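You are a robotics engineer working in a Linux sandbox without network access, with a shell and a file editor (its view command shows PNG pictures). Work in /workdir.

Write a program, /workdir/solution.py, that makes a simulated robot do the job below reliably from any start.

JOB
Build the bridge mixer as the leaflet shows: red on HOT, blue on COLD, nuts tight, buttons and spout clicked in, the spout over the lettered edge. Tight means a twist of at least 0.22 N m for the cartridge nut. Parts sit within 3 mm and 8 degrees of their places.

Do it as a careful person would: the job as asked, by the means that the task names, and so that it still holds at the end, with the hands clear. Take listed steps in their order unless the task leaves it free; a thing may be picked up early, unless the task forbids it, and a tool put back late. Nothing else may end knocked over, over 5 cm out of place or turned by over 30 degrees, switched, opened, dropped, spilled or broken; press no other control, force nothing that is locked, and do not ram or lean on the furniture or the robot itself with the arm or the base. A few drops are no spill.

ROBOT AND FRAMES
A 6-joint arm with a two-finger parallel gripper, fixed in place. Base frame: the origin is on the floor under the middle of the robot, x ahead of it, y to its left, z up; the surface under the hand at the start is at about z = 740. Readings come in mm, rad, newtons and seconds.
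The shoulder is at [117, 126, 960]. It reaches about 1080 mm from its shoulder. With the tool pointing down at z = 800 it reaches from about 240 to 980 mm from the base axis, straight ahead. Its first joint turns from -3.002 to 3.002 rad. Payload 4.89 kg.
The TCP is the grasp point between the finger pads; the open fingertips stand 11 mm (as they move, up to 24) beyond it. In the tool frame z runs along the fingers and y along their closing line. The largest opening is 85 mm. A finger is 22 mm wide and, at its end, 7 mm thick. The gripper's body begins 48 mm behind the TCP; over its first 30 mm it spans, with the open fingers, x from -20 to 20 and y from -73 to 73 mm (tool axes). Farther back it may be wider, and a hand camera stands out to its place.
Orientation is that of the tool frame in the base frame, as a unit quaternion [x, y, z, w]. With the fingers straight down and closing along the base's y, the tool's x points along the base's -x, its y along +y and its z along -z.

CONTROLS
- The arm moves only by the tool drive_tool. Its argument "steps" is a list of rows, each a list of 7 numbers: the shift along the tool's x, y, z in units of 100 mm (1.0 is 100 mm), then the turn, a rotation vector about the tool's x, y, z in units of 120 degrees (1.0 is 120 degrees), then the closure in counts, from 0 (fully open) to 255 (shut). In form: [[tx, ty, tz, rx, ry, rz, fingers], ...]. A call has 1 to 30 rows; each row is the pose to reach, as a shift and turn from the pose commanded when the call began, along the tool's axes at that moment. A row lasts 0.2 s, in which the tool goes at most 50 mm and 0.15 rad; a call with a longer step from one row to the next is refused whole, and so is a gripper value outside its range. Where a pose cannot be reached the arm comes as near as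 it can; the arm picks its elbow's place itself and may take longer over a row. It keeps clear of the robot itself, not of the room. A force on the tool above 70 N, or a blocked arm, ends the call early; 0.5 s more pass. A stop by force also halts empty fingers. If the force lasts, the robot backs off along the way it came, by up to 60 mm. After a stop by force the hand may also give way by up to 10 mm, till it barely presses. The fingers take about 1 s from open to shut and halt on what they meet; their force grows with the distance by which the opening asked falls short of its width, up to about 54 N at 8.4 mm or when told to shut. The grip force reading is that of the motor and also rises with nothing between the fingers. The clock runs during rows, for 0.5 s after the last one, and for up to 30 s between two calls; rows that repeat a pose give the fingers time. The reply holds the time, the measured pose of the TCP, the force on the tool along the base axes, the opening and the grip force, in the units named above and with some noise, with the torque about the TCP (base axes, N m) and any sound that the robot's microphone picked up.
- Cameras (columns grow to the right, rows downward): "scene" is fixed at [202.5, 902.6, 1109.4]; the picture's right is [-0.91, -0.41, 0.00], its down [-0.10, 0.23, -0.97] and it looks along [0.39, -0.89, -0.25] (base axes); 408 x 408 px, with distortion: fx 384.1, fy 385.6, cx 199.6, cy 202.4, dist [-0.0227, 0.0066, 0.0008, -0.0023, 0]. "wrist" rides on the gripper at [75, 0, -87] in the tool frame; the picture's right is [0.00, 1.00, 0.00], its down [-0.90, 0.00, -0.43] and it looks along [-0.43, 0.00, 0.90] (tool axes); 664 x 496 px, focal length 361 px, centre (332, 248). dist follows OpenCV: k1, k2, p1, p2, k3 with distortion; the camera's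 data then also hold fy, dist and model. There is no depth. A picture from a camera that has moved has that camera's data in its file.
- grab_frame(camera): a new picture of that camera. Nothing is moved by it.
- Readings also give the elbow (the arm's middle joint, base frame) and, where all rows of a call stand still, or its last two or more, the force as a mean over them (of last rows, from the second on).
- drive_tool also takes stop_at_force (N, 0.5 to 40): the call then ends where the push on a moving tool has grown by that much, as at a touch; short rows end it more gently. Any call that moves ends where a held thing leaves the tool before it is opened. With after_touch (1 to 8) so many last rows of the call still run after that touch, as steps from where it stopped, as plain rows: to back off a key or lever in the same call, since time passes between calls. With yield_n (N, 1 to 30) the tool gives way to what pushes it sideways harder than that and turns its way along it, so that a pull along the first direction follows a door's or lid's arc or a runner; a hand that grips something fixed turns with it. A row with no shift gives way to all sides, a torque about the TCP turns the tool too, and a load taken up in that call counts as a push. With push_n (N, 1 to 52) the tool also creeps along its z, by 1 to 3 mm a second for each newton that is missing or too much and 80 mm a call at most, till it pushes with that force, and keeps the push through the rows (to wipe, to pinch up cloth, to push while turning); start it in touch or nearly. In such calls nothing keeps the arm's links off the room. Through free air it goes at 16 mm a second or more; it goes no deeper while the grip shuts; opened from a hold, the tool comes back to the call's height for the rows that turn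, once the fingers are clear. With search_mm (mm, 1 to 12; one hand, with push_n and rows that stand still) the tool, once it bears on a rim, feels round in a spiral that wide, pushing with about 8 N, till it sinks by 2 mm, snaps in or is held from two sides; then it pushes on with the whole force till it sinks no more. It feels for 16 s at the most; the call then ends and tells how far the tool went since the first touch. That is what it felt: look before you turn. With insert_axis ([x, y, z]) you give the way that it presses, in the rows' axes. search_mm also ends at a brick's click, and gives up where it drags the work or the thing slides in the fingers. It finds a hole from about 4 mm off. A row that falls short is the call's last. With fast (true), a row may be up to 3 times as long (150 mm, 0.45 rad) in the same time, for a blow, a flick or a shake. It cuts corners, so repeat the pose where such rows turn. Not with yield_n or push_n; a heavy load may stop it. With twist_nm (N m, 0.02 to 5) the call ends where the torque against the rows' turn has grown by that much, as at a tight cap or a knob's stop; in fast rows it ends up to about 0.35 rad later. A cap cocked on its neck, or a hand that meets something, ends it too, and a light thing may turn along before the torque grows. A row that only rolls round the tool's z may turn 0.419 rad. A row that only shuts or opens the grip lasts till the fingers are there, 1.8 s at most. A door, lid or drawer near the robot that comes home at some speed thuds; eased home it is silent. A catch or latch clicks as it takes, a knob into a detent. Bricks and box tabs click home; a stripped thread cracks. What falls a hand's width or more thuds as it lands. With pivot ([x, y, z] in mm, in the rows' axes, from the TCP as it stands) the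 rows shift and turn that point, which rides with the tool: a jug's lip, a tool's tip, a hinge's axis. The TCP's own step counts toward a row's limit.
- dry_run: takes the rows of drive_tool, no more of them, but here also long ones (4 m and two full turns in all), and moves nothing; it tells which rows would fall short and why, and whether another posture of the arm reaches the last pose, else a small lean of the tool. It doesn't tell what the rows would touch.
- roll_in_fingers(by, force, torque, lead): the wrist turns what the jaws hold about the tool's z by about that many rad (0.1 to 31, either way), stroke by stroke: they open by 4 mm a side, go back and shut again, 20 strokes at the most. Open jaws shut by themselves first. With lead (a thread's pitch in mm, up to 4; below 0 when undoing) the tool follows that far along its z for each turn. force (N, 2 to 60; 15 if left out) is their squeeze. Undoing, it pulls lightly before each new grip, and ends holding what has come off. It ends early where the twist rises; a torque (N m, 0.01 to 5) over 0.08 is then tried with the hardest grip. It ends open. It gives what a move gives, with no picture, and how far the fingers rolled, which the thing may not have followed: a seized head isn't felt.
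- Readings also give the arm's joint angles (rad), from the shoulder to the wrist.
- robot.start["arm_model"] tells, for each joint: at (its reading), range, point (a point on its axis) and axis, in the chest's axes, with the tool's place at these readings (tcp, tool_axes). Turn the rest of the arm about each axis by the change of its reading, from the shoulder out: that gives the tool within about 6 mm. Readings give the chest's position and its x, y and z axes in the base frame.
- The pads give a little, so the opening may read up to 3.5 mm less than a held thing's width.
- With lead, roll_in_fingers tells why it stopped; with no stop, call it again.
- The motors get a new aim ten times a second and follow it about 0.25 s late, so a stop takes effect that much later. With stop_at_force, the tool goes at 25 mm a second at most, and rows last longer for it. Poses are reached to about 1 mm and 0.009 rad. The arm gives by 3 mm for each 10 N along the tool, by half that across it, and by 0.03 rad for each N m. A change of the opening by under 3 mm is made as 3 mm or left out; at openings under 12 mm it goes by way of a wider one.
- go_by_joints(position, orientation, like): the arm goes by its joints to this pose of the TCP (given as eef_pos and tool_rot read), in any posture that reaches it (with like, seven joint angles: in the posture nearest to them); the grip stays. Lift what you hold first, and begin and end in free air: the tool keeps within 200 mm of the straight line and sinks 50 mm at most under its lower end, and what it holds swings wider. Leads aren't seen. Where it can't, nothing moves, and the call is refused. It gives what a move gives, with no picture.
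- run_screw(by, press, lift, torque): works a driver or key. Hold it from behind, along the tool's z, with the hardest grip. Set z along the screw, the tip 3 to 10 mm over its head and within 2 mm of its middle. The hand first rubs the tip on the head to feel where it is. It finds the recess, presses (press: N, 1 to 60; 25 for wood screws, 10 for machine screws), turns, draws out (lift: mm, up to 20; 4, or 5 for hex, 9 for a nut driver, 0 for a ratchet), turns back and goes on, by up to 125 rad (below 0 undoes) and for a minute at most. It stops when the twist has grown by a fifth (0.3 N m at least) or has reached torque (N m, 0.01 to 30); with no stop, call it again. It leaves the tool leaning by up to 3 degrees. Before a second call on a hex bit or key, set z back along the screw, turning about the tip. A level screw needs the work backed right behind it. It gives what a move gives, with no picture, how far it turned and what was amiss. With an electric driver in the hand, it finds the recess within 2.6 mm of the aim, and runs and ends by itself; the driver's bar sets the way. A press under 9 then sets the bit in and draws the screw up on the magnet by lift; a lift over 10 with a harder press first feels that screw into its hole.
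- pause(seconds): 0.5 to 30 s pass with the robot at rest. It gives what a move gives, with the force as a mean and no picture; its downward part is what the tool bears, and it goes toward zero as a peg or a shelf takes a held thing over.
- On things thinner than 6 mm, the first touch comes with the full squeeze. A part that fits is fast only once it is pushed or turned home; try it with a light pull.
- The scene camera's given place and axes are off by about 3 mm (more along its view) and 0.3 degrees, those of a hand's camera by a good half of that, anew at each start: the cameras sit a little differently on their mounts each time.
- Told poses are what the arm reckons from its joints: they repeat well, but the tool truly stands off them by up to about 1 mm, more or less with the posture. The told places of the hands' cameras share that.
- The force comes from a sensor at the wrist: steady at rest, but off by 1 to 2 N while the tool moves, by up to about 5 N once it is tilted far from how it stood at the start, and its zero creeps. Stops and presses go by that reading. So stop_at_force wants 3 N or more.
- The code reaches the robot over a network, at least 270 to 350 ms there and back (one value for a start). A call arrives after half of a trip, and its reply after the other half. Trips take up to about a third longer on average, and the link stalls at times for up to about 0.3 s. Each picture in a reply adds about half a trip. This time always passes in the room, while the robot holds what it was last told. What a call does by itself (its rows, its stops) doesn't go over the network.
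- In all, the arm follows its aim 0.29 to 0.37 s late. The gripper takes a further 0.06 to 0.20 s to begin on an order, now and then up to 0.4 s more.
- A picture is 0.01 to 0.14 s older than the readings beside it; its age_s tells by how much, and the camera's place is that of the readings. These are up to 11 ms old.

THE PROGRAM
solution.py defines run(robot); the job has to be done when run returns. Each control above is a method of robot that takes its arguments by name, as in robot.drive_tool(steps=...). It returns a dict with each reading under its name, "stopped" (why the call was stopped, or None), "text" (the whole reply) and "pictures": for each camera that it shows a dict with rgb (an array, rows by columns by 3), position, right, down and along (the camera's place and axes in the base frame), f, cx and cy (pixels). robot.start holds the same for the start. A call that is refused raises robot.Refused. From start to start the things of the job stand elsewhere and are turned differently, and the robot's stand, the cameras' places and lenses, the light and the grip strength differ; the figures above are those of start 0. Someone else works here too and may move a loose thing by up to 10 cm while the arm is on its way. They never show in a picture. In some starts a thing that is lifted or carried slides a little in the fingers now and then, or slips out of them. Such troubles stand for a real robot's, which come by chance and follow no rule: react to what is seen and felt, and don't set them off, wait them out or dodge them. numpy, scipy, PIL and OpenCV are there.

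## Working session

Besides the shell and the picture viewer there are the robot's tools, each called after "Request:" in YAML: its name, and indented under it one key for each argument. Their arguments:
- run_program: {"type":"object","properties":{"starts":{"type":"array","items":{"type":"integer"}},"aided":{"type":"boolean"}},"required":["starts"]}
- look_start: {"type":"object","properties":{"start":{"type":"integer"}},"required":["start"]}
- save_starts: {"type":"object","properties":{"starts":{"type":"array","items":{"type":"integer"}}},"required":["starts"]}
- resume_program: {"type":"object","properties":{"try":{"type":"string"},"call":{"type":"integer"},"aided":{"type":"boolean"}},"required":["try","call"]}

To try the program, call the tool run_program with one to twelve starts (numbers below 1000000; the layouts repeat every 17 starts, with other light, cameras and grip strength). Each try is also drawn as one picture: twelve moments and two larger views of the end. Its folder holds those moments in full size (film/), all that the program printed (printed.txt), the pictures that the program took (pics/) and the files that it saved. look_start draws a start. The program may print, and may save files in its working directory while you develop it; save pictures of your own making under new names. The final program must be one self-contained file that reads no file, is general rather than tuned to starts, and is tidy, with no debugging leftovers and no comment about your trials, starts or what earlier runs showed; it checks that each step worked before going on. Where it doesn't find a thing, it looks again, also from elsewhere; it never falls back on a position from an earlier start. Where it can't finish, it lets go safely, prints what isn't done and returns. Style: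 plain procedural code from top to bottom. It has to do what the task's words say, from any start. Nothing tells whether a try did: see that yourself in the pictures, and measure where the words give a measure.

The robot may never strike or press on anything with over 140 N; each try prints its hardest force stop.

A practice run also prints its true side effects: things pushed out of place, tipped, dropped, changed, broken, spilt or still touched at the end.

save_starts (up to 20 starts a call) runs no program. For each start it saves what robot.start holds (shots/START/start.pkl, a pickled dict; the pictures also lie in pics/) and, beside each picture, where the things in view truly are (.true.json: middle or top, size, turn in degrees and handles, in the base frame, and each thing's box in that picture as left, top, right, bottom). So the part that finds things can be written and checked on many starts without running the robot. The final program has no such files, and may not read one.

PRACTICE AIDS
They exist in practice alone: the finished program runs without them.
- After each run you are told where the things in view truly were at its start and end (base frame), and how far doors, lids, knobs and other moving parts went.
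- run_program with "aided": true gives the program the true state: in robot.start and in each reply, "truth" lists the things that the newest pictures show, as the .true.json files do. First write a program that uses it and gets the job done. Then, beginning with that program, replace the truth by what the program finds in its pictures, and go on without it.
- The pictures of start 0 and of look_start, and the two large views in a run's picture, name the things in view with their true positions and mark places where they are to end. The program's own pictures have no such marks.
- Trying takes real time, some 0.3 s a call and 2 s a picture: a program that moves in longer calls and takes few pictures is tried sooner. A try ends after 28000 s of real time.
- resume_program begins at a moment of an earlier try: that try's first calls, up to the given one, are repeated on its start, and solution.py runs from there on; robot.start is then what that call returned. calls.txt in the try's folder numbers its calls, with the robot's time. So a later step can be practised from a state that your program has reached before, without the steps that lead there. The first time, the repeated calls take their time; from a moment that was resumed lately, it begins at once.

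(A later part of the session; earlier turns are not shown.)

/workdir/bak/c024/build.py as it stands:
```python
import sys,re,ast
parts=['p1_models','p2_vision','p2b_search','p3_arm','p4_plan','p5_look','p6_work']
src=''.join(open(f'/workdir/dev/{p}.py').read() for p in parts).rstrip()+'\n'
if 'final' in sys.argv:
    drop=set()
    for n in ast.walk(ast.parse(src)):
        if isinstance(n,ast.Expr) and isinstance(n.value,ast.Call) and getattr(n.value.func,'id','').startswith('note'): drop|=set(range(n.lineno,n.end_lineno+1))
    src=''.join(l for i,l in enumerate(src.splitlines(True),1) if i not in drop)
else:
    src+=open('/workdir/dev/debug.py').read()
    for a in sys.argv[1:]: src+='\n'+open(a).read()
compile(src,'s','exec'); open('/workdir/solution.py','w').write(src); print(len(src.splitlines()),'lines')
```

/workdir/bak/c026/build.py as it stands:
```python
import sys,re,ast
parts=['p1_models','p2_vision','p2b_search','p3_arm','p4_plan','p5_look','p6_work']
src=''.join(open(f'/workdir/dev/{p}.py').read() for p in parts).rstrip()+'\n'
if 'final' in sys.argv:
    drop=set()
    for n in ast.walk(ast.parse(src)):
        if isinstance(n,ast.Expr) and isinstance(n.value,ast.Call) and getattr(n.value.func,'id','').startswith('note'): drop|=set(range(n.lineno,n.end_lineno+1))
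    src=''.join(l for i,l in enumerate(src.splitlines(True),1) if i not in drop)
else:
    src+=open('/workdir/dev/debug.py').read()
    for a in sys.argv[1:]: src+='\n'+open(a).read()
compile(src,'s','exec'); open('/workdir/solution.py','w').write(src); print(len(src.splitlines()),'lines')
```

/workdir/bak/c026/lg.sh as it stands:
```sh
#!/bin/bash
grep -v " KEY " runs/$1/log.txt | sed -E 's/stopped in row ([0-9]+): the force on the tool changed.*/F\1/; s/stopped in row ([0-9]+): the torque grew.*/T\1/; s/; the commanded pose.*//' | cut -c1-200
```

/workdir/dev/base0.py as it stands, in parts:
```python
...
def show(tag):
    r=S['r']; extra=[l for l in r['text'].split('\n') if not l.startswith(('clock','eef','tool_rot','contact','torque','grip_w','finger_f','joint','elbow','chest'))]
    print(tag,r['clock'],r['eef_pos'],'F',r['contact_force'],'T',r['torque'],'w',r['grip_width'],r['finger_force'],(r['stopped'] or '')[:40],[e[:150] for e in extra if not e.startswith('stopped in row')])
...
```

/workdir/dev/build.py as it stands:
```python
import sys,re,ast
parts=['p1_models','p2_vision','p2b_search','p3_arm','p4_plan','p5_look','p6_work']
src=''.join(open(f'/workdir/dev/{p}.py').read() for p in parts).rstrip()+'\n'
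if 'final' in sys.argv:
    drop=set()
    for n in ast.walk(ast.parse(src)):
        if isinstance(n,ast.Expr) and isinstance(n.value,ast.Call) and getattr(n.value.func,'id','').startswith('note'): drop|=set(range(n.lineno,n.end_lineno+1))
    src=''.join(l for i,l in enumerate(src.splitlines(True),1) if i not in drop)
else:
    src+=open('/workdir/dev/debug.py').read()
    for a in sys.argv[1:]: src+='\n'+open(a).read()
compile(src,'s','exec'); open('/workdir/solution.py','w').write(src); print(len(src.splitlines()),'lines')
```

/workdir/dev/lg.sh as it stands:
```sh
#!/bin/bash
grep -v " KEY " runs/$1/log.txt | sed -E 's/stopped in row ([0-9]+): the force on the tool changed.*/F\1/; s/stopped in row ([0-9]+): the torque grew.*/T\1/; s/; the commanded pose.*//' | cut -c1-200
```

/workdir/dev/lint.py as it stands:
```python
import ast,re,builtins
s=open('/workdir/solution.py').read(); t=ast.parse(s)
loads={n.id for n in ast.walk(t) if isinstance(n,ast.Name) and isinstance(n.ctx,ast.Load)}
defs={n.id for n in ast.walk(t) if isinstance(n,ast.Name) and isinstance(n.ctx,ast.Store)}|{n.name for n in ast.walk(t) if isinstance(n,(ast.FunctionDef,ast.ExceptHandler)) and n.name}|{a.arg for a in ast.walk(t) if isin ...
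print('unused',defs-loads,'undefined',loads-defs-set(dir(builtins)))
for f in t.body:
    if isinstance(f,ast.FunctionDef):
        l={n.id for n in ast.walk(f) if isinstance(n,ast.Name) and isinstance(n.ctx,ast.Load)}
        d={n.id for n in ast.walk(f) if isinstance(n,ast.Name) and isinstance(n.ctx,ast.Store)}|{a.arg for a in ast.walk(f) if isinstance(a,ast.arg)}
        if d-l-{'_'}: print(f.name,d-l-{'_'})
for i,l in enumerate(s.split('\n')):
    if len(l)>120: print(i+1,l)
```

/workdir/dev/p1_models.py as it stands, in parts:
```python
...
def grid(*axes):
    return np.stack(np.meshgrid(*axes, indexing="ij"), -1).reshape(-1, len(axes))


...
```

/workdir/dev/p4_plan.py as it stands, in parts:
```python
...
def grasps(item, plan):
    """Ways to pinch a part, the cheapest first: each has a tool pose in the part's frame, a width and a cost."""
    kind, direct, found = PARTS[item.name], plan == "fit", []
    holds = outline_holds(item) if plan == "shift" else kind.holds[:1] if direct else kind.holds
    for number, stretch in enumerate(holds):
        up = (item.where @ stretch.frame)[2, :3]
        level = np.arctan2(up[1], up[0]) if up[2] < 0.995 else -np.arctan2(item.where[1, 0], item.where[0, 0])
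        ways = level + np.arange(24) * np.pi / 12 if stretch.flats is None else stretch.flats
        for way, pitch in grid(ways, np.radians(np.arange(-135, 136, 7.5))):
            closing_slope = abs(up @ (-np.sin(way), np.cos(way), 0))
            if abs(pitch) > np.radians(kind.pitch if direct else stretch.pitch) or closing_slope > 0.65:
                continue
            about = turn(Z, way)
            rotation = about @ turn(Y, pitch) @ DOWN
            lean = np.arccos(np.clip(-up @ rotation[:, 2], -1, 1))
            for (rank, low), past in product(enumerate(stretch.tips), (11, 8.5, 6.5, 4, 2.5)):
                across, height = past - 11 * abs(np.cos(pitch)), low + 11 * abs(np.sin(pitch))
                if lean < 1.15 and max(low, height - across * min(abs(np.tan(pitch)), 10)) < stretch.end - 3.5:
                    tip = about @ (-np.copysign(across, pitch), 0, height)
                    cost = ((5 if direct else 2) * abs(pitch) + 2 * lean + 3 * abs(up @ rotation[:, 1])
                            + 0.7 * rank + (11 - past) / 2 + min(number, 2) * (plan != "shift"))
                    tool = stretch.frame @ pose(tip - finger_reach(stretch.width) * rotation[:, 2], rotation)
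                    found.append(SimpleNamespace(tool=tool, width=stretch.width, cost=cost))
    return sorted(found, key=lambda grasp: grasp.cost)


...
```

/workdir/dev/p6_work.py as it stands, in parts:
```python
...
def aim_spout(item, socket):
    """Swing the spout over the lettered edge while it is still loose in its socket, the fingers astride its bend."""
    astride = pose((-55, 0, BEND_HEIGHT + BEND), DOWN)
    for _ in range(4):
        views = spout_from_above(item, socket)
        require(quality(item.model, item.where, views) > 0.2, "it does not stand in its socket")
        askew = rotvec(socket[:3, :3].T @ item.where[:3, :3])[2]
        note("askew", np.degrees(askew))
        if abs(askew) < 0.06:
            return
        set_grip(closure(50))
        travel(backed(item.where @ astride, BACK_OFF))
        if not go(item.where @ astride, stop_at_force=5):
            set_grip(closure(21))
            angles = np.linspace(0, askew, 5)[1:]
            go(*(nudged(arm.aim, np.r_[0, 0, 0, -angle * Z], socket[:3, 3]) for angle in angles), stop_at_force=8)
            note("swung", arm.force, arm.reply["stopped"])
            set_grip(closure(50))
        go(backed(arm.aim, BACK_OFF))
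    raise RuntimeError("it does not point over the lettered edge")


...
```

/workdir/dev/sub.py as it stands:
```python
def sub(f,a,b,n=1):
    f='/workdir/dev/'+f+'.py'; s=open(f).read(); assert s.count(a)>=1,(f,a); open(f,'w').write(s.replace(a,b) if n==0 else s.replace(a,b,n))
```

```bash
cd /workdir && cat > /tmp/e5.py <<'EOF'
exec(open('dev/sub.py').read())
sub('p4_plan','''    """Ways to pinch a part, the cheapest first: each has a tool pose in the part's frame, a width and a cost."""
''','''    """Ways to pinch a part, the cheapest first: each has a tool pose in the part's frame, a width and a cost.

    The spout is not fitted with its bend edge-on to the camera, where a slide in the fingers would not show.
    """
''')
sub('p4_plan','''        for way, pitch in grid(ways, np.radians(np.arange(-135, 136, 7.5))):
''','''        if direct and item.name == "spout":
            ways = ways[abs(np.sin(ways)) > 0.6]
        for way, pitch in grid(ways, np.radians(np.arange(-135, 136, 7.5))):
''')
sub('p6_work','''item.where, views) > 0.2, "it does not stand in its socket")''','''item.where, views) > 0.29, "it does not stand in its socket")''')
EOF
python3 /tmp/e5.py; grep -n "trial" dev/p[1-6]*.py; sed -i 's/\btrial\b/guess/g' dev/p2_vision.py dev/p2b_search.py; grep -n -B12 -A4 "guess = nudged(best\[1\], step" dev/p2*.py; python3 dev/build.py
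```

```text
dev/p2b_search.py:98:        trial = nudged(best[1], step, apply(best[1], dice.choice(model.skin)[:3]))
dev/p2b_search.py:99:        trial = refine(model, trial, views, (5, 4, 3, 2))
dev/p2b_search.py:100:        best = best_of([best, (quality(model, trial, views), trial)])
dev/p2b_search.py-86-
dev/p2b_search.py-87-
dev/p2b_search.py-88-def best_of(fits):
dev/p2b_search.py-89-    """The best of these (quality, pose) pairs."""
dev/p2b_search.py-90-    return max(fits, key=lambda fit: fit[0])
dev/p2b_search.py-91-
dev/p2b_search.py-92-
dev/p2b_search.py-93-def polish(model, where, views, tries):
dev/p2b_search.py-94-    """Shake a fit out of false edges, such as highlights and shadows; gives its quality and its pose."""
dev/p2b_search.py-95-    dice, best = np.random.default_rng(tries), (quality(model, where, views), where)
dev/p2b_search.py-96-    for _ in range(tries):
dev/p2b_search.py-97-        step = dice.normal(size=6) * np.repeat([1.5, min(0.13, 6 / model.radius)], 3)
dev/p2b_search.py:98:        guess = nudged(best[1], step, apply(best[1], dice.choice(model.skin)[:3]))
dev/p2b_search.py-99-        guess = refine(model, guess, views, (5, 4, 3, 2))
dev/p2b_search.py-100-        best = best_of([best, (quality(model, guess, views), guess)])
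dev/p2b_search.py-101-    return best
dev/p2b_search.py-102-
2088 lines
```

Request:
run_program:
  starts: [86,69]
  aided: true

```text
start 86: the program ran to its end; ended at 769 s after 377 calls; force stops 0; side effects: none; picture: runs/036_start86/film.png
truly, at the start (base frame, mm): red cartridge middle [618.0, -317.0, 775.0], turned 173.0 degrees; tap shroud middle [636.0, 415.0, 757.0], turned -126.0 degrees; cross handle middle [740.0, 385.0, 757.0], turned -164.0 degrees; blue cartridge middle [749.0, 159.0, 787.0], turned 155.0 degrees; tap shroud middle [849.0, -14.0, 769.0], turned -111.0 degrees; cross handle middle [799.0, -319.0, 752.0], turned 35.0 degrees; flow limiter middle [660.0, -219.0, 760.0], turned 110.0 degrees; spout ring middle [852.0, 394.0, 748.0], turned -168.0 degrees; lift rod middle [835.0, -165.0, 793.0], turned -90.0 degrees; cartridge nut middle [537.0, 267.0, 755.0], turned -24.0 degrees; red button middle [784.0, -39.0, 758.0], turned -92.0 degrees; cartridge nut middle [539.0, -209.0, 755.0], turned 107.0 degrees; blue button middle [723.0, 223.0, 758.0], turned -34.0 degrees; swan-neck spout middle [838.0, 286.0, 819.0], turned 0.0 degrees; mixer base middle [660.0, 35.0, 789.0], turned -90.0 degrees; mixer board middle [710.0, 35.0, 758.0], turned -90.0 degrees
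truly, at the end (base frame, mm): tap shroud middle [659.0, -43.0, 827.0], turned 158.0 degrees; cross handle middle [660.0, 114.0, 855.0], turned -180.0 degrees; tap shroud middle [659.0, 113.0, 827.0], turned -117.0 degrees; cross handle middle [659.0, -43.0, 855.0], turned 180.0 degrees; spout ring middle [660.0, 35.0, 818.0], turned -134.0 degrees; lift rod middle [694.0, 35.0, 815.0], turned -89.0 degrees; red button middle [660.0, 113.0, 871.0], turned -89.0 degrees; blue button middle [660.0, -43.0, 871.0], turned -88.0 degrees; swan-neck spout middle [623.0, 35.0, 870.0], turned -90.0 degrees; mixer base middle [660.0, 35.0, 789.0], turned -90.0 degrees; mixer board middle [710.0, 35.0, 758.0], turned -90.0 degrees; mixer leaflet middle [993.0, 35.0, 873.0], turned -88.0 degrees
The mixer is built.

start 69: the program ran to its end; ended at 831 s after 395 calls; force stops 0; side effects: none; picture: runs/036_start69/film.png
truly, at the start (base frame, mm): red cartridge middle [618.0, -317.0, 775.0], turned 173.0 degrees; tap shroud middle [636.0, 415.0, 757.0], turned -126.0 degrees; cross handle middle [740.0, 384.0, 757.0], turned -164.0 degrees; blue cartridge middle [749.0, 159.0, 787.0], turned 155.0 degrees; tap shroud middle [849.0, -14.0, 769.0], turned -111.0 degrees; cross handle middle [799.0, -320.0, 752.0], turned 35.0 degrees; flow limiter middle [660.0, -219.0, 760.0], turned 110.0 degrees; spout ring middle [852.0, 394.0, 748.0], turned -168.0 degrees; lift rod middle [835.0, -165.0, 793.0], turned -90.0 degrees; cartridge nut middle [537.0, 267.0, 755.0], turned -24.0 degrees; red button middle [784.0, -39.0, 758.0], turned -92.0 degrees; cartridge nut middle [539.0, -210.0, 755.0], turned 107.0 degrees; blue button middle [723.0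, 223.0, 758.0], turned -34.0 degrees; swan-neck spout middle [838.0, 286.0, 819.0], turned 0.0 degrees; mixer base middle [660.0, 35.0, 789.0], turned -90.0 degrees; mixer board middle [710.0, 35.0, 758.0], turned -90.0 degrees
truly, at the end (base frame, mm): tap shroud middle [659.0, -43.0, 827.0], turned 172.0 degrees; cross handle middle [659.0, 113.0, 855.0], turned -180.0 degrees; tap shroud middle [659.0, 114.0, 827.0], turned -105.0 degrees; cross handle middle [660.0, -43.0, 855.0], turned 0.0 degrees; spout ring middle [660.0, 35.0, 818.0], turned -146.0 degrees; lift rod middle [693.0, 35.0, 815.0], turned -90.0 degrees; red button middle [660.0, 113.0, 871.0], turned -92.0 degrees; blue button middle [660.0, -43.0, 871.0], turned -78.0 degrees; swan-neck spout middle [623.0, 35.0, 870.0], turned -90.0 degrees; mixer base middle [660.0, 35.0, 789.0], turned -90.0 degrees; mixer board middle [710.0, 35.0, 758.0], turned -90.0 degrees; mixer leaflet middle [993.0, 34.0, 873.0], turned -88.0 degrees
nut: it has been moved
The mixer is built.
```

```bash
cd /workdir && for r in 036_start86 036_start69; do bash dev/lg.sh $r | sed -n '/done lift rod/,$p' | grep "grasp\|hold w\|snap"; done; for r in 035_start86 035_start90 036_start86 036_start69; do bash dev/lg.sh $r | grep "stroke 0 [0-4]"; done; mkdir -p bak/c036 && cp dev/p[1-6]*.py bak/c036/ && python3 dev/build.py final && python3 dev/lint.py
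```

```text
 707 p97 grasp direct w17 p37 l35 o16 (837.6 286.8 817.0)
 731 p99 hold w17.9 q0.35 ERR(-0.4 -0.3 -1.5) tilt 0/0 firm (0.1 0.0 -0.2)(-0.1 -0.3 0.8) q0.53 slid (0.3 0.0 -0.4)(-0.0 -0.4 1.0) q0.56 SLID
 756 p100 TEXT ['heard: snap']
 763 p104 grasp direct w17 p37 l35 o16 (838.0 286.7 817.8)
 787 p106 hold w18.0 q0.50 ERR(-0.6 0.1 -0.5) tilt 0/0 firm (-0.1 -0.0 0.1)(-0.1 -0.2 0.3) q0.55 slid (-0.3 0.0 0.4)(-0.0 -0.3 0.3) q0.56 
 815 p107 TEXT ['heard: snap']
 288 p45 stroke 0 1.57 0.42 (0.6 0.2 -2.2) 54.70 None
 378 p50 stroke 0 1.50 0.42 (0.6 0.2 -1.0) 54.50 None
 299 p45 stroke 0 1.28 0.45 (-0.2 0.1 -0.9) 46.00 None
 430 p59 stroke 0 1.30 0.55 (-0.4 -0.1 -1.7) 46.00 None
 264 p39 stroke 0 1.49 0.42 (0.6 0.4 -1.8) 55.00 None
 351 p44 stroke 0 1.32 0.42 (0.7 0.3 -0.8) 54.50 None
 314 p49 stroke 0 1.32 0.45 (0.2 0.3 -1.7) 55.40 None
 407 p54 stroke 0 1.33 0.45 (-0.0 -0.3 -0.7) 55.20 None
1977 lines
unused {'run', '_'} undefined set()
```

Request:
run_program:
  starts: [97,98,99,100,101,102,103,104,105,106,107,108]

```text
start 97: the program ran to its end; ended at 847 s after 398 calls; force stops 0; side effects: none; picture: runs/037_start97/film.png
truly, at the start (base frame, mm): red cartridge middle [667.0, -86.0, 787.0], turned 45.0 degrees; tap shroud middle [632.0, 455.0, 763.0], turned -49.0 degrees; cross handle middle [787.0, 466.0, 761.0], turned -23.0 degrees; blue cartridge middle [885.0, 122.0, 787.0], turned 174.0 degrees; tap shroud middle [935.0, 53.0, 769.0], turned 45.0 degrees; cross handle middle [942.0, -211.0, 758.0], turned 170.0 degrees; flow limiter middle [844.0, -120.0, 760.0], turned -172.0 degrees; spout ring middle [843.0, 365.0, 760.0], turned 38.0 degrees; lift rod middle [935.0, -65.0, 793.0], turned -90.0 degrees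; cartridge nut middle [619.0, 341.0, 748.0], turned -83.0 degrees; red button middle [824.0, -54.0, 758.0], turned 33.0 degrees; cartridge nut middle [729.0, -100.0, 760.0], turned -72.0 degrees; blue button middle [922.0, 262.0, 758.0], turned -178.0 degrees; swan-neck spout middle [962.0, 477.0, 758.0], turned 59.0 degrees
truly, at the end (base frame, mm): tap shroud middle [760.0, 57.0, 827.0], turned -56.0 degrees; cross handle middle [760.0, 213.0, 855.0], turned -90.0 degrees; tap shroud middle [760.0, 213.0, 827.0], turned 36.0 degrees; cross handle middle [760.0, 57.0, 855.0], turned -180.0 degrees; spout ring middle [761.0, 136.0, 818.0], turned 70.0 degrees; lift rod middle [794.0, 136.0, 815.0], turned -90.0 degrees; red button middle [760.0, 213.0, 871.0], turned 35.0 degrees; blue button middle [760.0, 57.0, 871.0], turned -178.0 degrees; swan-neck spout middle [724.0, 135.0, 870.0], turned -89.0 degrees; mixer base middle [760.0, 135.0, 789.0], turned -90.0 degrees; mixer board middle [810.0, 135.0, 758.0], turned -90.0 degrees; mixer leaflet middle [1090.0, 159.0, 873.0], turned -89.0 degrees
The mixer is built.

start 98: the program ran to its end; ended at 849 s after 389 calls; force stops 0; side effects: none; picture: runs/037_start98/film.png
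truly, at the start (base frame, mm): red cartridge middle [551.0, -251.0, 775.0], turned 94.0 degrees; tap shroud middle [637.0, 388.0, 764.0], turned -170.0 degrees; cross handle middle [801.0, 351.0, 761.0], turned 13.0 degrees; blue cartridge middle [894.0, 130.0, 787.0], turned 79.0 degrees; tap shroud middle [863.0, -82.0, 769.0], turned -19.0 degrees; cross handle middle [738.0, -233.0, 761.0], turned 180.0 degrees; flow limiter middle [791.0, -224.0, 760.0], turned 82.0 degrees; spout ring middle [823.0, 274.0, 760.0], turned -59.0 degrees; lift rod middle [885.0, -165.0, 793.0], turned -90.0 degrees; cartridge nut middle [618.0, 165.0, 760.0], turned 69.0 degrees; red button middle [801.0, -108.0, 758.0], turned -162.0 degrees; cartridge nut middle [623.0, -293.0, 760.0], turned 79.0 degrees; blue button middle [901.0, 63.0, 758.0], turned 174.0 degrees; swan-neck spout middle [935.0, 379.0, 757.0], turned 11.0 degrees
truly, at the end (base frame, mm): tap shroud middle [710.0, -43.0, 827.0], turned -91.0 degrees; cross handle middle [710.0, 113.0, 855.0], turned 0.0 degrees; tap shroud middle [709.0, 114.0, 827.0], turned -11.0 degrees; cross handle middle [709.0, -43.0, 855.0], turned 180.0 degrees; spout ring middle [711.0, 35.0, 818.0], turned -106.0 degrees; lift rod middle [744.0, 35.0, 815.0], turned 165.0 degrees; red button middle [710.0, 113.0, 871.0], turned -160.0 degrees; blue button middle [710.0, -43.0, 871.0], turned 169.0 degrees; swan-neck spout middle [674.0, 35.0, 870.0], turned -90.0 degrees; mixer base middle [710.0, 35.0, 789.0], turned -90.0 degrees; mixer board middle [760.0, 35.0, 758.0], turned -90.0 degrees; mixer leaflet middle [1040.0, 51.0, 873.0], turned -88.0 degrees
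The mixer is built.

start 99: the program ran to its end; ended at 959 s after 425 calls; force stops 0; side effects: none; picture: runs/037_start99/film.png
truly, at the start (base frame, mm): red cartridge middle [518.0, -102.0, 775.0], turned 162.0 degrees; tap shroud middle [600.0, 415.0, 757.0], turned -11.0 degrees; cross handle middle [706.0, 322.0, 761.0], turned 179.0 degrees; blue cartridge middle [842.0, 186.0, 787.0], turned 23.0 degrees; tap shroud middle [777.0, 99.0, 769.0], turned 158.0 degrees; cross handle middle [879.0, -284.0, 757.0], turned 167.0 degrees; flow limiter middle [896.0, -194.0, 748.0], turned 98.0 degrees; spout ring middle [830.0, 387.0, 755.0], turned 51.0 degrees; lift rod middle [835.0, -165.0, 793.0], turned -90.0 degrees; cartridge nut middle [539.0, 220.0, 755.0], turned -105.0 degrees; red button middle [808.0, -105.0, 758.0], turned 20.0 degrees; cartridge nut middle [513.0, -261.0, 748.0], turned 59.0 degrees; blue button middle [767.0, 203.0, 758.0], turned -143.0 degrees; swan-neck spout middle [731.0, 410.0, 759.0], turned 90.0 degrees
truly, at the end (base frame, mm): tap shroud middle [660.0, -43.0, 827.0], turned -87.0 degrees; cross handle middle [660.0, 113.0, 855.0], turned 90.0 degrees; tap shroud middle [660.0, 113.0, 827.0], turned 162.0 degrees; cross handle middle [660.0, -43.0, 855.0], turned 180.0 degrees; spout ring middle [660.0, 36.0, 818.0], turned 85.0 degrees; lift rod middle [694.0, 35.0, 815.0], turned -90.0 degrees; red button middle [660.0, 113.0, 871.0], turned 7.0 degrees; blue button middle [660.0, -43.0, 871.0], turned -144.0 degrees; swan-neck spout middle [623.0, 35.0, 870.0], turned -89.0 degrees; mixer base middle [660.0, 35.0, 789.0], turned -90.0 degrees; mixer board middle [710.0, 35.0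, 758.0], turned -90.0 degrees; mixer leaflet middle [992.0, 53.0, 873.0], turned -89.0 degrees
nut: the grasp missed
The mixer is built.

start 100: the program ran to its end; ended at 843 s after 403 calls; force stops 0; side effects: none; picture: runs/037_start100/film.png
truly, at the start (base frame, mm): red cartridge middle [623.0, -192.0, 787.0], turned 129.0 degrees; tap shroud middle [606.0, 378.0, 769.0], turned -169.0 degrees; cross handle middle [783.0, 362.0, 761.0], turned 76.0 degrees; blue cartridge middle [816.0, 200.0, 787.0], turned -23.0 degrees; tap shroud middle [851.0, -27.0, 769.0], turned -90.0 degrees; cross handle middle [883.0, -225.0, 761.0], turned -55.0 degrees; flow limiter middle [722.0, -148.0, 760.0], turned -4.0 degrees; spout ring middle [787.0, 444.0, 748.0], turned 159.0 degrees; lift rod middle [885.0, -115.0, 793.0], turned -90.0 degrees; cartridge nut middle [575.0, 268.0, 748.0], turned 123.0 degrees; cartridge nut middle [615.0, -263.0, 757.0], turned 67.0 degrees; blue button middle [850.0, 309.0, 758.0], turned -114.0 degrees; swan-neck spout middle [902.0, 444.0, 756.0], turned 61.0 degrees
truly, at the end (base frame, mm): tap shroud middle [710.0, 7.0, 827.0], turned 161.0 degrees; cross handle middle [710.0, 163.0, 855.0], turned 0.0 degrees; tap shroud middle [709.0, 163.0, 827.0], turned -82.0 degrees; cross handle middle [710.0, 7.0, 855.0], turned -90.0 degrees; spout ring middle [710.0, 84.0, 818.0], turned -168.0 degrees; lift rod middle [744.0, 85.0, 815.0], turned 165.0 degrees; red button middle [710.0, 163.0, 871.0], turned 72.0 degrees; blue button middle [710.0, 7.0, 871.0], turned -159.0 degrees; swan-neck spout middle [673.0, 85.0, 870.0], turned -90.0 degrees; mixer base middle [710.0, 85.0, 789.0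], turned -90.0 degrees; mixer board middle [760.0, 85.0, 758.0], turned -90.0 degrees; mixer leaflet middle [1039.0, 85.0, 873.0], turned -89.0 degrees
red button: the grasp missed
The mixer is built.

start 101: the program ran to its end; ended at 919 s after 414 calls; force stops 0; side effects: none; picture: runs/037_start101/film.png
truly, at the start (base frame, mm): red cartridge middle [656.0, -90.0, 787.0], turned 145.0 degrees; tap shroud middle [687.0, 368.0, 769.0], turned 6.0 degrees; cross handle middle [770.0, 390.0, 753.0], turned 96.0 degrees; blue cartridge middle [856.0, 223.0, 787.0], turned 12.0 degrees; tap shroud middle [873.0, -106.0, 769.0], turned -17.0 degrees; cross handle middle [843.0, -320.0, 752.0], turned 23.0 degrees; flow limiter middle [961.0, -295.0, 760.0], turned 12.0 degrees; spout ring middle [880.0, 404.0, 748.0], turned 130.0 degrees; lift rod middle [935.0, -165.0, 793.0], turned -90.0 degrees; cartridge nut middle [630.0, 167.0, 748.0], turned 116.0 degrees; red button middle [857.0, 109.0, 758.0], turned 28.0 degrees; cartridge nut middle [676.0, -302.0, 760.0], turned -45.0 degrees; blue button middle [936.0, 67.0, 758.0], turned -151.0 degrees; swan-neck spout middle [961.0, 318.0, 762.0], turned 72.0 degrees; mixer base middle [760.0, 35.0, 789.0], turned -90.0 degrees; mixer board middle [810.0, 35.0, 758.0], turned -90.0 degrees
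truly, at the end (base frame, mm): tap shroud middle [761.0, -42.0, 827.0], turned 1.0 degrees; cross handle middle [760.0, 114.0, 855.0], turned 90.0 degrees; tap shroud middle [761.0, 114.0, 827.0], turned 0.0 degrees; cross handle middle [760.0, -43.0, 855.0], turned 89.0 degrees; spout ring middle [761.0, 35.0, 818.0], turned 148.0 degrees; lift rod middle [794.0, 36.0, 815.0], turned -90.0 degrees; red button middle [760.0, 114.0, 871.0], turned 30.0 degrees; blue button middle [760.0, -42.0, 871.0], turned -157.0 degrees; swan-neck spout middle [724.0, 35.0, 870.0], turned -89.0 degrees; mixer base middle [760.0, 36.0, 789.0], turned -90.0 degrees; mixer board middle [810.0, 35.0, 758.0], turned -90.0 degrees; mixer leaflet middle [1085.0, 35.0, 873.0], turned -90.0 degrees
The mixer is built.

start 102: the program ran to its end; ended at 831 s after 396 calls; force stops 0; side effects: none; picture: runs/037_start102/film.png
truly, at the start (base frame, mm): red cartridge middle [442.0, -368.0, 753.0], turned -77.0 degrees; tap shroud middle [569.0, 367.0, 757.0], turned 4.0 degrees; cross handle middle [627.0, 250.0, 761.0], turned 105.0 degrees; blue cartridge middle [696.0, 7.0, 787.0], turned -145.0 degrees; tap shroud middle [738.0, -139.0, 769.0], turned 14.0 degrees; cross handle middle [631.0, -322.0, 761.0], turned 50.0 degrees; flow limiter middle [807.0, -318.0, 760.0], turned 23.0 degrees; spout ring middle [783.0, 235.0, 760.0], turned -14.0 degrees; lift rod middle [785.0, -215.0, 793.0], turned -90.0 degrees; cartridge nut middle [474.0, 194.0, 748.0], turned 165.0 degrees; red button middle [735.0, -45.0, 758.0], turned 96.0 degrees; cartridge nut middle [462.0, -165.0, 748.0], turned -135.0 degrees; blue button middle [788.0, 186.0, 758.0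], turned 124.0 degrees; swan-neck spout middle [786.0, 366.0, 757.0], turned 63.0 degrees
truly, at the end (base frame, mm): tap shroud middle [610.0, -92.0, 827.0], turned -72.0 degrees; cross handle middle [609.0, 64.0, 855.0], turned 90.0 degrees; tap shroud middle [610.0, 64.0, 827.0], turned 46.0 degrees; cross handle middle [610.0, -93.0, 855.0], turned 90.0 degrees; spout ring middle [609.0, -15.0, 818.0], turned -154.0 degrees; lift rod middle [643.0, -14.0, 815.0], turned -90.0 degrees; red button middle [610.0, 63.0, 871.0], turned 95.0 degrees; blue button middle [610.0, -93.0, 871.0], turned 125.0 degrees; swan-neck spout middle [573.0, -15.0, 870.0], turned -90.0 degrees; mixer base middle [610.0, -15.0, 789.0], turned -90.0 degrees; mixer board middle [660.0, -15.0, 758.0], turned -90.0 degrees; mixer leaflet middle [939.0, -41.0, 873.0], turned -88.0 degrees
nut: it has been moved
The mixer is built.

start 103: the program ran to its end; ended at 783 s after 368 calls; force stops 0; side effects: none; picture: runs/037_start103/film.png
truly, at the start (base frame, mm): red cartridge middle [618.0, -317.0, 775.0], turned 173.0 degrees; tap shroud middle [636.0, 415.0, 757.0], turned -126.0 degrees; cross handle middle [740.0, 384.0, 757.0], turned -164.0 degrees; blue cartridge middle [749.0, 159.0, 787.0], turned 155.0 degrees; tap shroud middle [849.0, -14.0, 769.0], turned -111.0 degrees; cross handle middle [799.0, -320.0, 752.0], turned 35.0 degrees; flow limiter middle [660.0, -219.0, 760.0], turned 110.0 degrees; spout ring middle [852.0, 394.0, 748.0], turned -168.0 degrees; lift rod middle [835.0, -165.0, 793.0], turned -90.0 degrees; cartridge nut middle [537.0, 267.0, 755.0], turned -24.0 degrees; cartridge nut middle [539.0, -210.0, 755.0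], turned 107.0 degrees; blue button middle [723.0, 223.0, 758.0], turned -34.0 degrees; swan-neck spout middle [838.0, 286.0, 819.0], turned 0.0 degrees
truly, at the end (base frame, mm): tap shroud middle [660.0, -43.0, 827.0], turned 86.0 degrees; cross handle middle [661.0, 113.0, 855.0], turned 180.0 degrees; tap shroud middle [660.0, 113.0, 827.0], turned -108.0 degrees; cross handle middle [660.0, -43.0, 855.0], turned -1.0 degrees; spout ring middle [661.0, 34.0, 818.0], turned -144.0 degrees; lift rod middle [694.0, 35.0, 815.0], turned -90.0 degrees; red button middle [660.0, 113.0, 871.0], turned -99.0 degrees; blue button middle [660.0, -43.0, 871.0], turned -62.0 degrees; swan-neck spout middle [624.0, 36.0, 870.0], turned -92.0 degrees; mixer base middle [660.0, 35.0, 789.0], turned -90.0 degrees; mixer board middle [710.0, 35.0, 758.0], turned -90.0 degrees; mixer leaflet middle [993.0, 34.0, 873.0], turned -88.0 degrees
The mixer is built.

start 104: the program ran to its end; ended at 788 s after 373 calls; force stops 0; side effects: none; picture: runs/037_start104/film.png
truly, at the start (base frame, mm): red cartridge middle [556.0, -80.0, 787.0], turned 149.0 degrees; tap shroud middle [571.0, 498.0, 763.0], turned -21.0 degrees; cross handle middle [705.0, 508.0, 749.0], turned -125.0 degrees; blue cartridge middle [744.0, 120.0, 787.0], turned 103.0 degrees; tap shroud middle [830.0, 72.0, 769.0], turned -13.0 degrees; cross handle middle [831.0, -124.0, 761.0], turned 154.0 degrees; spout ring middle [762.0, 384.0, 760.0], turned -107.0 degrees; lift rod middle [835.0, -65.0, 793.0], turned -90.0 degrees; cartridge nut middle [559.0, 359.0, 760.0], turned 95.0 degrees; red button middle [801.0, -21.0, 758.0], turned 40.0 degrees; cartridge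 nut middle [526.0, 11.0, 748.0], turned -63.0 degrees; blue button middle [826.0, 306.0, 758.0], turned 71.0 degrees; swan-neck spout middle [829.0, 517.0, 757.0], turned 67.0 degrees
truly, at the end (base frame, mm): tap shroud middle [661.0, 56.0, 827.0], turned -29.0 degrees; cross handle middle [660.0, 212.0, 855.0], turned -180.0 degrees; tap shroud middle [660.0, 213.0, 827.0], turned -7.0 degrees; cross handle middle [660.0, 57.0, 855.0], turned 90.0 degrees; spout ring middle [660.0, 135.0, 818.0], turned -77.0 degrees; lift rod middle [694.0, 135.0, 815.0], turned -90.0 degrees; red button middle [661.0, 213.0, 871.0], turned 57.0 degrees; blue button middle [660.0, 57.0, 871.0], turned 57.0 degrees; swan-neck spout middle [624.0, 135.0, 870.0], turned -90.0 degrees; mixer base middle [660.0, 135.0, 789.0], turned -90.0 degrees; mixer board middle [710.0, 135.0, 758.0], turned -90.0 degrees; mixer leaflet middle [985.0, 126.0, 873.0], turned -90.0 degrees
The mixer is built.

start 105: the program ran to its end; ended at 840 s after 390 calls; force stops 0; side effects: none; picture: runs/037_start105/film.png
truly, at the start (base frame, mm): red cartridge middle [633.0, -262.0, 775.0], turned 55.0 degrees; tap shroud middle [715.0, 472.0, 757.0], turned -93.0 degrees; cross handle middle [780.0, 331.0, 761.0], turned -69.0 degrees; blue cartridge middle [953.0, 69.0, 787.0], turned -118.0 degrees; tap shroud middle [932.0, -66.0, 769.0], turned -86.0 degrees; cross handle middle [965.0, -192.0, 761.0], turned -128.0 degrees; flow limiter middle [888.0, -231.0, 760.0], turned 31.0 degrees; spout ring middle [889.0, 344.0, 760.0], turned -65.0 degrees; lift rod middle [935.0, -115.0, 793.0], turned -90.0 degrees; cartridge nut middle [664.0, 313.0, 760.0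], turned -178.0 degrees; red button middle [849.0, 214.0, 758.0], turned -170.0 degrees; cartridge nut middle [721.0, -150.0, 760.0], turned -73.0 degrees; blue button middle [885.0, 52.0, 758.0], turned -152.0 degrees; swan-neck spout middle [803.0, 441.0, 761.0], turned 96.0 degrees
truly, at the end (base frame, mm): tap shroud middle [759.0, 7.0, 827.0], turned -91.0 degrees; cross handle middle [760.0, 164.0, 855.0], turned -90.0 degrees; tap shroud middle [760.0, 164.0, 827.0], turned -46.0 degrees; cross handle middle [760.0, 7.0, 855.0], turned 180.0 degrees; spout ring middle [761.0, 85.0, 818.0], turned -42.0 degrees; lift rod middle [794.0, 85.0, 815.0], turned -90.0 degrees; red button middle [760.0, 163.0, 871.0], turned -173.0 degrees; blue button middle [760.0, 7.0, 871.0], turned -160.0 degrees; swan-neck spout middle [723.0, 85.0, 870.0], turned -90.0 degrees; mixer base middle [760.0, 85.0, 789.0], turned -90.0 degrees; mixer board middle [810.0, 85.0, 758.0], turned -90.0 degrees; mixer leaflet middle [1095.0, 82.0, 873.0], turned -90.0 degrees
blue button: the grasp missed
The mixer is built.

start 106: the program ran to its end; ended at 827 s after 386 calls; force stops 0; side effects: none; picture: runs/037_start106/film.png
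truly, at the start (base frame, mm): red cartridge middle [627.0, -178.0, 787.0], turned -100.0 degrees; tap shroud middle [581.0, 252.0, 769.0], turned -80.0 degrees; cross handle middle [684.0, 357.0, 749.0], turned 3.0 degrees; blue cartridge middle [781.0, -19.0, 787.0], turned 129.0 degrees; tap shroud middle [758.0, -221.0, 769.0], turned -167.0 degrees; cross handle middle [800.0, -369.0, 752.0], turned 36.0 degrees; flow limiter middle [708.0, -281.0, 760.0], turned -166.0 degrees; spout ring middle [747.0, 334.0, 756.0], turned 73.0 degrees; lift rod middle [835.0, -215.0, 793.0], turned -90.0 degrees; cartridge nut middle [537.0, 150.0, 755.0], turned 89.0 degrees; red button middle [838.0, 105.0, 758.0], turned 0.0 degrees; cartridge nut middle [512.0, -221.0, 748.0], turned -67.0 degrees; blue button middle [751.0, 148.0, 758.0], turned -105.0 degrees; swan-neck spout middle [829.0, 348.0, 760.0], turned 100.0 degrees; mixer base middle [660.0, -15.0, 789.0], turned -90.0 degrees; mixer board middle [710.0, -15.0, 758.0], turned -90.0 degrees
truly, at the end (base frame, mm): tap shroud middle [659.0, 64.0, 827.0], turned -70.0 degrees; cross handle middle [659.0, 63.0, 855.0], turned 0.0 degrees; tap shroud middle [660.0, -93.0, 827.0], turned -141.0 degrees; cross handle middle [660.0, -93.0, 855.0], turned 0.0 degrees; spout ring middle [660.0, -14.0, 818.0], turned 99.0 degrees; lift rod middle [693.0, -15.0, 815.0], turned -91.0 degrees; red button middle [660.0, 63.0, 871.0], turned -3.0 degrees; blue button middle [660.0, -93.0, 871.0], turned -110.0 degrees; swan-neck spout middle [623.0, -15.0, 870.0], turned -90.0 degrees; mixer base middle [660.0, -15.0, 789.0], turned -90.0 degrees; mixer board middle [710.0, -15.0, 758.0], turned -90.0 degrees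; mixer leaflet middle [995.0, -7.0, 873.0], turned -91.0 degrees
nut: the grasp missed
The mixer is built.

start 107: the program ran to its end; ended at 766 s after 372 calls; force stops 0; side effects: none; picture: runs/037_start107/film.png
truly, at the start (base frame, mm): red cartridge middle [596.0, -242.0, 753.0], turned -88.0 degrees; tap shroud middle [672.0, 350.0, 769.0], turned -166.0 degrees; cross handle middle [775.0, 448.0, 749.0], turned 135.0 degrees; blue cartridge middle [942.0, 242.0, 787.0], turned -40.0 degrees; tap shroud middle [785.0, -86.0, 769.0], turned 84.0 degrees; cross handle middle [896.0, -265.0, 757.0], turned -111.0 degrees; flow limiter middle [846.0, -183.0, 760.0], turned -18.0 degrees; spout ring middle [856.0, 391.0, 760.0], turned 87.0 degrees; lift rod middle [935.0, -115.0, 793.0], turned -90.0 degrees; cartridge nut middle [597.0, 202.0, 748.0], turned -106.0 degrees; red button middle [904.0, 124.0, 758.0], turned 136.0 degrees; cartridge nut middle [734.0, -268.0, 755.0], turned -149.0 degrees; blue button middle [932.0, 199.0, 758.0], turned 6.0 degrees; swan-neck spout middle [938.0, 336.0, 819.0], turned 0.0 degrees
truly, at the end (base frame, mm): tap shroud middle [760.0, 164.0, 827.0], turned -177.0 degrees; cross handle middle [760.0, 164.0, 855.0], turned 90.0 degrees; tap shroud middle [760.0, 7.0, 827.0], turned -179.0 degrees; cross handle middle [760.0, 7.0, 855.0], turned 180.0 degrees; spout ring middle [760.0, 85.0, 818.0], turned 15.0 degrees; lift rod middle [794.0, 85.0, 815.0], turned -89.0 degrees; red button middle [760.0, 164.0, 871.0], turned 127.0 degrees; blue button middle [760.0, 7.0, 872.0], turned 0.0 degrees; swan-neck spout middle [723.0, 85.0, 870.0], turned -90.0 degrees; mixer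 base middle [760.0, 85.0, 789.0], turned -90.0 degrees; mixer board middle [810.0, 85.0, 758.0], turned -90.0 degrees; mixer leaflet middle [1090.0, 87.0, 873.0], turned -92.0 degrees
The mixer is built.

start 108: the program ran to its end; ended at 883 s after 401 calls; force stops 0; side effects: none; picture: runs/037_start108/film.png
truly, at the start (base frame, mm): red cartridge middle [619.0, -270.0, 787.0], turned 23.0 degrees; tap shroud middle [544.0, 387.0, 763.0], turned -16.0 degrees; cross handle middle [685.0, 347.0, 761.0], turned 24.0 degrees; blue cartridge middle [748.0, 54.0, 787.0], turned 159.0 degrees; tap shroud middle [773.0, -153.0, 769.0], turned -16.0 degrees; cross handle middle [698.0, -281.0, 761.0], turned 174.0 degrees; flow limiter middle [814.0, -237.0, 760.0], turned -18.0 degrees; spout ring middle [780.0, 263.0, 760.0], turned 171.0 degrees; lift rod middle [835.0, -165.0, 793.0], turned -90.0 degrees; cartridge nut middle [530.0, 253.0, 757.0], turned -95.0 degrees; red button middle [798.0, 1.0, 758.0], turned 77.0 degrees; cartridge nut middle [590.0, -220.0, 760.0], turned -81.0 degrees; blue button middle [822.0, 175.0, 758.0], turned -16.0 degrees; swan-neck spout middle [865.0, 356.0, 758.0], turned 25.0 degrees
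truly, at the end (base frame, mm): tap shroud middle [660.0, -43.0, 827.0], turned 34.0 degrees; cross handle middle [660.0, 113.0, 855.0], turned 0.0 degrees; tap shroud middle [659.0, 114.0, 827.0], turned 4.0 degrees; cross handle middle [660.0, -43.0, 855.0], turned 180.0 degrees; spout ring middle [660.0, 35.0, 818.0], turned 113.0 degrees; lift rod middle [694.0, 36.0, 815.0], turned -90.0 degrees; red button middle [660.0, 114.0, 871.0], turned 86.0 degrees; blue button middle [660.0, -43.0, 871.0], turned -14.0 degrees; swan-neck spout middle [623.0, 35.0, 870.0], turned -90.0 degrees; mixer base middle [660.0, 35.0, 789.0], turned -90.0 degrees; mixer board middle [710.0, 35.0, 758.0], turned -90.0 degrees; mixer leaflet middle [991.0, 0.0, 873.0], turned -88.0 degrees
The mixer is built.
```

Request:
run_program:
  starts: [109,110,111,112,113]

```text
start 109: the program ran to its end; ended at 790 s after 370 calls; force stops 0; side effects: none; picture: runs/038_start109/film.png
truly, at the start (base frame, mm): red cartridge middle [603.0, -209.0, 775.0], turned 143.0 degrees; tap shroud middle [720.0, 440.0, 764.0], turned 159.0 degrees; cross handle middle [794.0, 351.0, 761.0], turned 161.0 degrees; blue cartridge middle [863.0, 131.0, 787.0], turned -48.0 degrees; tap shroud middle [940.0, -9.0, 769.0], turned -31.0 degrees; cross handle middle [803.0, -224.0, 761.0], turned -106.0 degrees; flow limiter middle [814.0, -148.0, 760.0], turned -171.0 degrees; spout ring middle [911.0, 332.0, 760.0], turned 1.0 degrees; lift rod middle [935.0, -115.0, 793.0], turned -90.0 degrees; cartridge nut middle [668.0, 245.0, 760.0], turned -136.0 degrees; red button middle [940.0, 83.0, 758.0], turned 83.0 degrees; cartridge nut middle [675.0, -263.0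, 757.0], turned -115.0 degrees; blue button middle [930.0, 158.0, 758.0], turned -132.0 degrees; swan-neck spout middle [880.0, 447.0, 758.0], turned 91.0 degrees
truly, at the end (base frame, mm): tap shroud middle [760.0, 8.0, 827.0], turned 61.0 degrees; cross handle middle [760.0, 164.0, 855.0], turned 90.0 degrees; tap shroud middle [761.0, 164.0, 827.0], turned -16.0 degrees; cross handle middle [760.0, 7.0, 855.0], turned 180.0 degrees; spout ring middle [760.0, 85.0, 818.0], turned 41.0 degrees; lift rod middle [794.0, 86.0, 815.0], turned -45.0 degrees; red button middle [760.0, 163.0, 871.0], turned 78.0 degrees; blue button middle [760.0, 7.0, 871.0], turned -136.0 degrees; swan-neck spout middle [724.0, 85.0, 870.0], turned -89.0 degrees; mixer base middle [760.0, 85.0, 789.0], turned -90.0 degrees; mixer board middle [810.0, 85.0, 758.0], turned -90.0 degrees; mixer leaflet middle [1091.0, 95.0, 873.0], turned -90.0 degrees
The mixer is built.

start 110: the program ran to its end; ended at 838 s after 411 calls; force stops 0; side effects: none; picture: runs/038_start110/film.png
truly, at the start (base frame, mm): red cartridge middle [626.0, -83.0, 787.0], turned -84.0 degrees; tap shroud middle [589.0, 409.0, 764.0], turned -83.0 degrees; cross handle middle [723.0, 397.0, 761.0], turned -160.0 degrees; blue cartridge middle [879.0, 199.0, 787.0], turned 60.0 degrees; tap shroud middle [815.0, 70.0, 769.0], turned 97.0 degrees; cross handle middle [780.0, -208.0, 761.0], turned 176.0 degrees; flow limiter middle [908.0, -198.0, 760.0], turned -174.0 degrees; spout ring middle [835.0, 387.0, 760.0], turned -99.0 degrees; lift rod middle [885.0, -115.0, 793.0], turned -90.0 degrees; cartridge nut middle [563.0, 244.0, 748.0], turned 131.0 degrees; red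 button middle [804.0, 175.0, 758.0], turned 118.0 degrees; cartridge nut middle [589.0, -149.0, 755.0], turned -120.0 degrees; blue button middle [844.0, 17.0, 758.0], turned 137.0 degrees; swan-neck spout middle [903.0, 440.0, 758.0], turned -132.0 degrees; mixer base middle [710.0, 85.0, 789.0], turned -90.0 degrees; mixer board middle [760.0, 85.0, 758.0], turned -90.0 degrees
truly, at the end (base frame, mm): tap shroud middle [710.0, 7.0, 827.0], turned -73.0 degrees; cross handle middle [710.0, 163.0, 855.0], turned 180.0 degrees; tap shroud middle [711.0, 164.0, 827.0], turned 96.0 degrees; cross handle middle [710.0, 7.0, 855.0], turned 90.0 degrees; spout ring middle [710.0, 85.0, 818.0], turned -172.0 degrees; lift rod middle [744.0, 85.0, 815.0], turned -90.0 degrees; red button middle [710.0, 163.0, 871.0], turned 67.0 degrees; blue button middle [710.0, 7.0, 871.0], turned 64.0 degrees; swan-neck spout middle [674.0, 85.0, 870.0], turned -90.0 degrees; mixer base middle [710.0, 85.0, 789.0], turned -90.0 degrees; mixer board middle [760.0, 85.0, 758.0], turned -90.0 degrees; mixer leaflet middle [1045.0, 106.0, 873.0], turned -90.0 degrees
blue button: it has been moved
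The mixer is built.

start 111: the program ran to its end; ended at 1673 s after 738 calls; force stops 0; side effects: none; picture: runs/038_start111/film.png
truly, at the start (base frame, mm): red cartridge middle [670.0, -296.0, 787.0], turned 151.0 degrees; tap shroud middle [693.0, 364.0, 769.0], turned 84.0 degrees; cross handle middle [771.0, 365.0, 761.0], turned -74.0 degrees; blue cartridge middle [885.0, -16.0, 787.0], turned -127.0 degrees; tap shroud middle [932.0, 126.0, 769.0], turned 62.0 degrees; cross handle middle [785.0, -255.0, 761.0], turned -60.0 degrees; flow limiter middle [908.0, -241.0, 760.0], turned -176.0 degrees; spout ring middle [848.0, 406.0, 748.0], turned 111.0 degrees; lift rod middle [935.0, -165.0, 793.0], turned -90.0 degrees; cartridge nut middle [617.0, 184.0, 748.0], turned -101.0 degrees; red button middle [920.0, 39.0, 758.0], turned 100.0 degrees; cartridge nut middle [636.0, -156.0, 755.0], turned 168.0 degrees; blue button middle [826.0, 247.0, 758.0], turned 35.0 degrees; swan-neck spout middle [1014.0, 311.0, 759.0], turned 134.0 degrees
truly, at the end (base frame, mm): tap shroud middle [760.0, 113.0, 827.0], turned 71.0 degrees; cross handle middle [760.0, 113.0, 855.0], turned -91.0 degrees; tap shroud middle [760.0, -43.0, 827.0], turned 74.0 degrees; cross handle middle [760.0, -43.0, 855.0], turned -90.0 degrees; spout ring middle [759.0, 35.0, 818.0], turned 128.0 degrees; lift rod middle [794.0, 35.0, 815.0], turned -90.0 degrees; red button middle [760.0, 113.0, 871.0], turned 100.0 degrees; blue button middle [760.0, -43.0, 871.0], turned -66.0 degrees; swan-neck spout middle [723.0, 35.0, 870.0], turned -90.0 degrees; mixer base middle [760.0, 35.0, 789.0], turned -90.0 degrees; mixer board middle [810.0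, 35.0, 758.0], turned -90.0 degrees; mixer leaflet middle [1085.0, 35.0, 873.0], turned -90.0 degrees
red cartridge: stopped in row 9: the held thing left the tool; the commanded pose is now the measured one
shroud: stopped in row 5: the held thing left the tool; the commanded pose is now the measured one
shroud: it is not to be seen
shroud: it is not to be seen
shroud: it is not to be seen
limiter: stopped in row 10: the held thing left the tool; the commanded pose is now the measured one
ring: stopped in row 14: the held thing left the tool; the commanded pose is now the measured one
The mixer is built.

start 112: the program ran to its end; ended at 836 s after 391 calls; force stops 0; side effects: none; picture: runs/038_start112/film.png
truly, at the start (base frame, mm): red cartridge middle [644.0, -101.0, 787.0], turned 9.0 degrees; tap shroud middle [574.0, 362.0, 769.0], turned -57.0 degrees; cross handle middle [724.0, 345.0, 761.0], turned -109.0 degrees; blue cartridge middle [772.0, 206.0, 787.0], turned -140.0 degrees; tap shroud middle [769.0, -33.0, 769.0], turned 177.0 degrees; cross handle middle [813.0, -198.0, 761.0], turned 178.0 degrees; flow limiter middle [888.0, -160.0, 748.0], turned -91.0 degrees; spout ring middle [787.0, 433.0, 756.0], turned -28.0 degrees; lift rod middle [835.0, -115.0, 793.0], turned -90.0 degrees; cartridge nut middle [504.0, 309.0, 748.0], turned -33.0 degrees; red button middle [801.0, 30.0, 758.0], turned -156.0 degrees; cartridge nut middle [596.0, -263.0, 756.0], turned 122.0 degrees; blue button middle [801.0, 308.0, 758.0], turned -5.0 degrees; swan-neck spout middle [671.0, 456.0, 760.0], turned 90.0 degrees; mixer base middle [660.0, 85.0, 789.0], turned -90.0 degrees; mixer board middle [710.0, 85.0, 758.0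], turned -90.0 degrees
truly, at the end (base frame, mm): tap shroud middle [659.0, 163.0, 827.0], turned -54.0 degrees; cross handle middle [660.0, 164.0, 855.0], turned 180.0 degrees; tap shroud middle [659.0, 7.0, 827.0], turned 167.0 degrees; cross handle middle [660.0, 7.0, 855.0], turned 180.0 degrees; spout ring middle [659.0, 86.0, 818.0], turned -39.0 degrees; lift rod middle [694.0, 85.0, 815.0], turned -90.0 degrees; red button middle [660.0, 163.0, 871.0], turned -140.0 degrees; blue button middle [660.0, 7.0, 871.0], turned -78.0 degrees; swan-neck spout middle [623.0, 86.0, 870.0], turned -91.0 degrees; mixer base middle [660.0, 85.0, 789.0], turned -90.0 degrees; mixer board middle [710.0, 85.0, 758.0], turned -90.0 degrees; mixer leaflet middle [985.0, 85.0, 873.0], turned -90.0 degrees
The mixer is built.

start 113: the program ran to its end; ended at 920 s after 434 calls; force stops 0; side effects: none; picture: runs/038_start113/film.png
truly, at the start (base frame, mm): red cartridge middle [688.0, -356.0, 775.0], turned -54.0 degrees; tap shroud middle [675.0, 323.0, 762.0], turned -144.0 degrees; cross handle middle [909.0, 260.0, 761.0], turned 163.0 degrees; blue cartridge middle [914.0, 124.0, 787.0], turned -55.0 degrees; tap shroud middle [985.0, -142.0, 769.0], turned 51.0 degrees; cross handle middle [838.0, -369.0, 753.0], turned 103.0 degrees; flow limiter middle [896.0, -368.0, 748.0], turned -4.0 degrees; spout ring middle [954.0, 334.0, 756.0], turned 95.0 degrees; lift rod middle [985.0, -215.0, 793.0], turned -90.0 degrees; cartridge nut middle [657.0, -91.0, 748.0], turned 70.0 degrees; red button middle [933.0, -234.0, 758.0], turned 77.0 degrees; cartridge nut middle [659.0, -281.0, 748.0], turned -164.0 degrees; blue button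 middle [946.0, 41.0, 758.0], turned -45.0 degrees; swan-neck spout middle [1050.0, 308.0, 754.0], turned 134.0 degrees; mixer base middle [810.0, -15.0, 789.0], turned -90.0 degrees; mixer board middle [860.0, -15.0, 758.0], turned -90.0 degrees
truly, at the end (base frame, mm): tap shroud middle [811.0, -92.0, 827.0], turned -143.0 degrees; cross handle middle [810.0, 64.0, 855.0], turned 90.0 degrees; tap shroud middle [810.0, 63.0, 827.0], turned 71.0 degrees; cross handle middle [810.0, -92.0, 855.0], turned 90.0 degrees; spout ring middle [811.0, -15.0, 818.0], turned 3.0 degrees; lift rod middle [844.0, -15.0, 815.0], turned -90.0 degrees; red button middle [810.0, 63.0, 871.0], turned 71.0 degrees; blue button middle [810.0, -93.0, 871.0], turned -43.0 degrees; swan-neck spout middle [774.0, -14.0, 870.0], turned -91.0 degrees; mixer base middle [810.0, -15.0, 789.0], turned -90.0 degrees; mixer board middle [860.0, -15.0, 758.0], turned -90.0 degrees; mixer leaflet middle [1144.0, -17.0, 873.0], turned -92.0 degrees
nut: it has been moved
The mixer is built.
```

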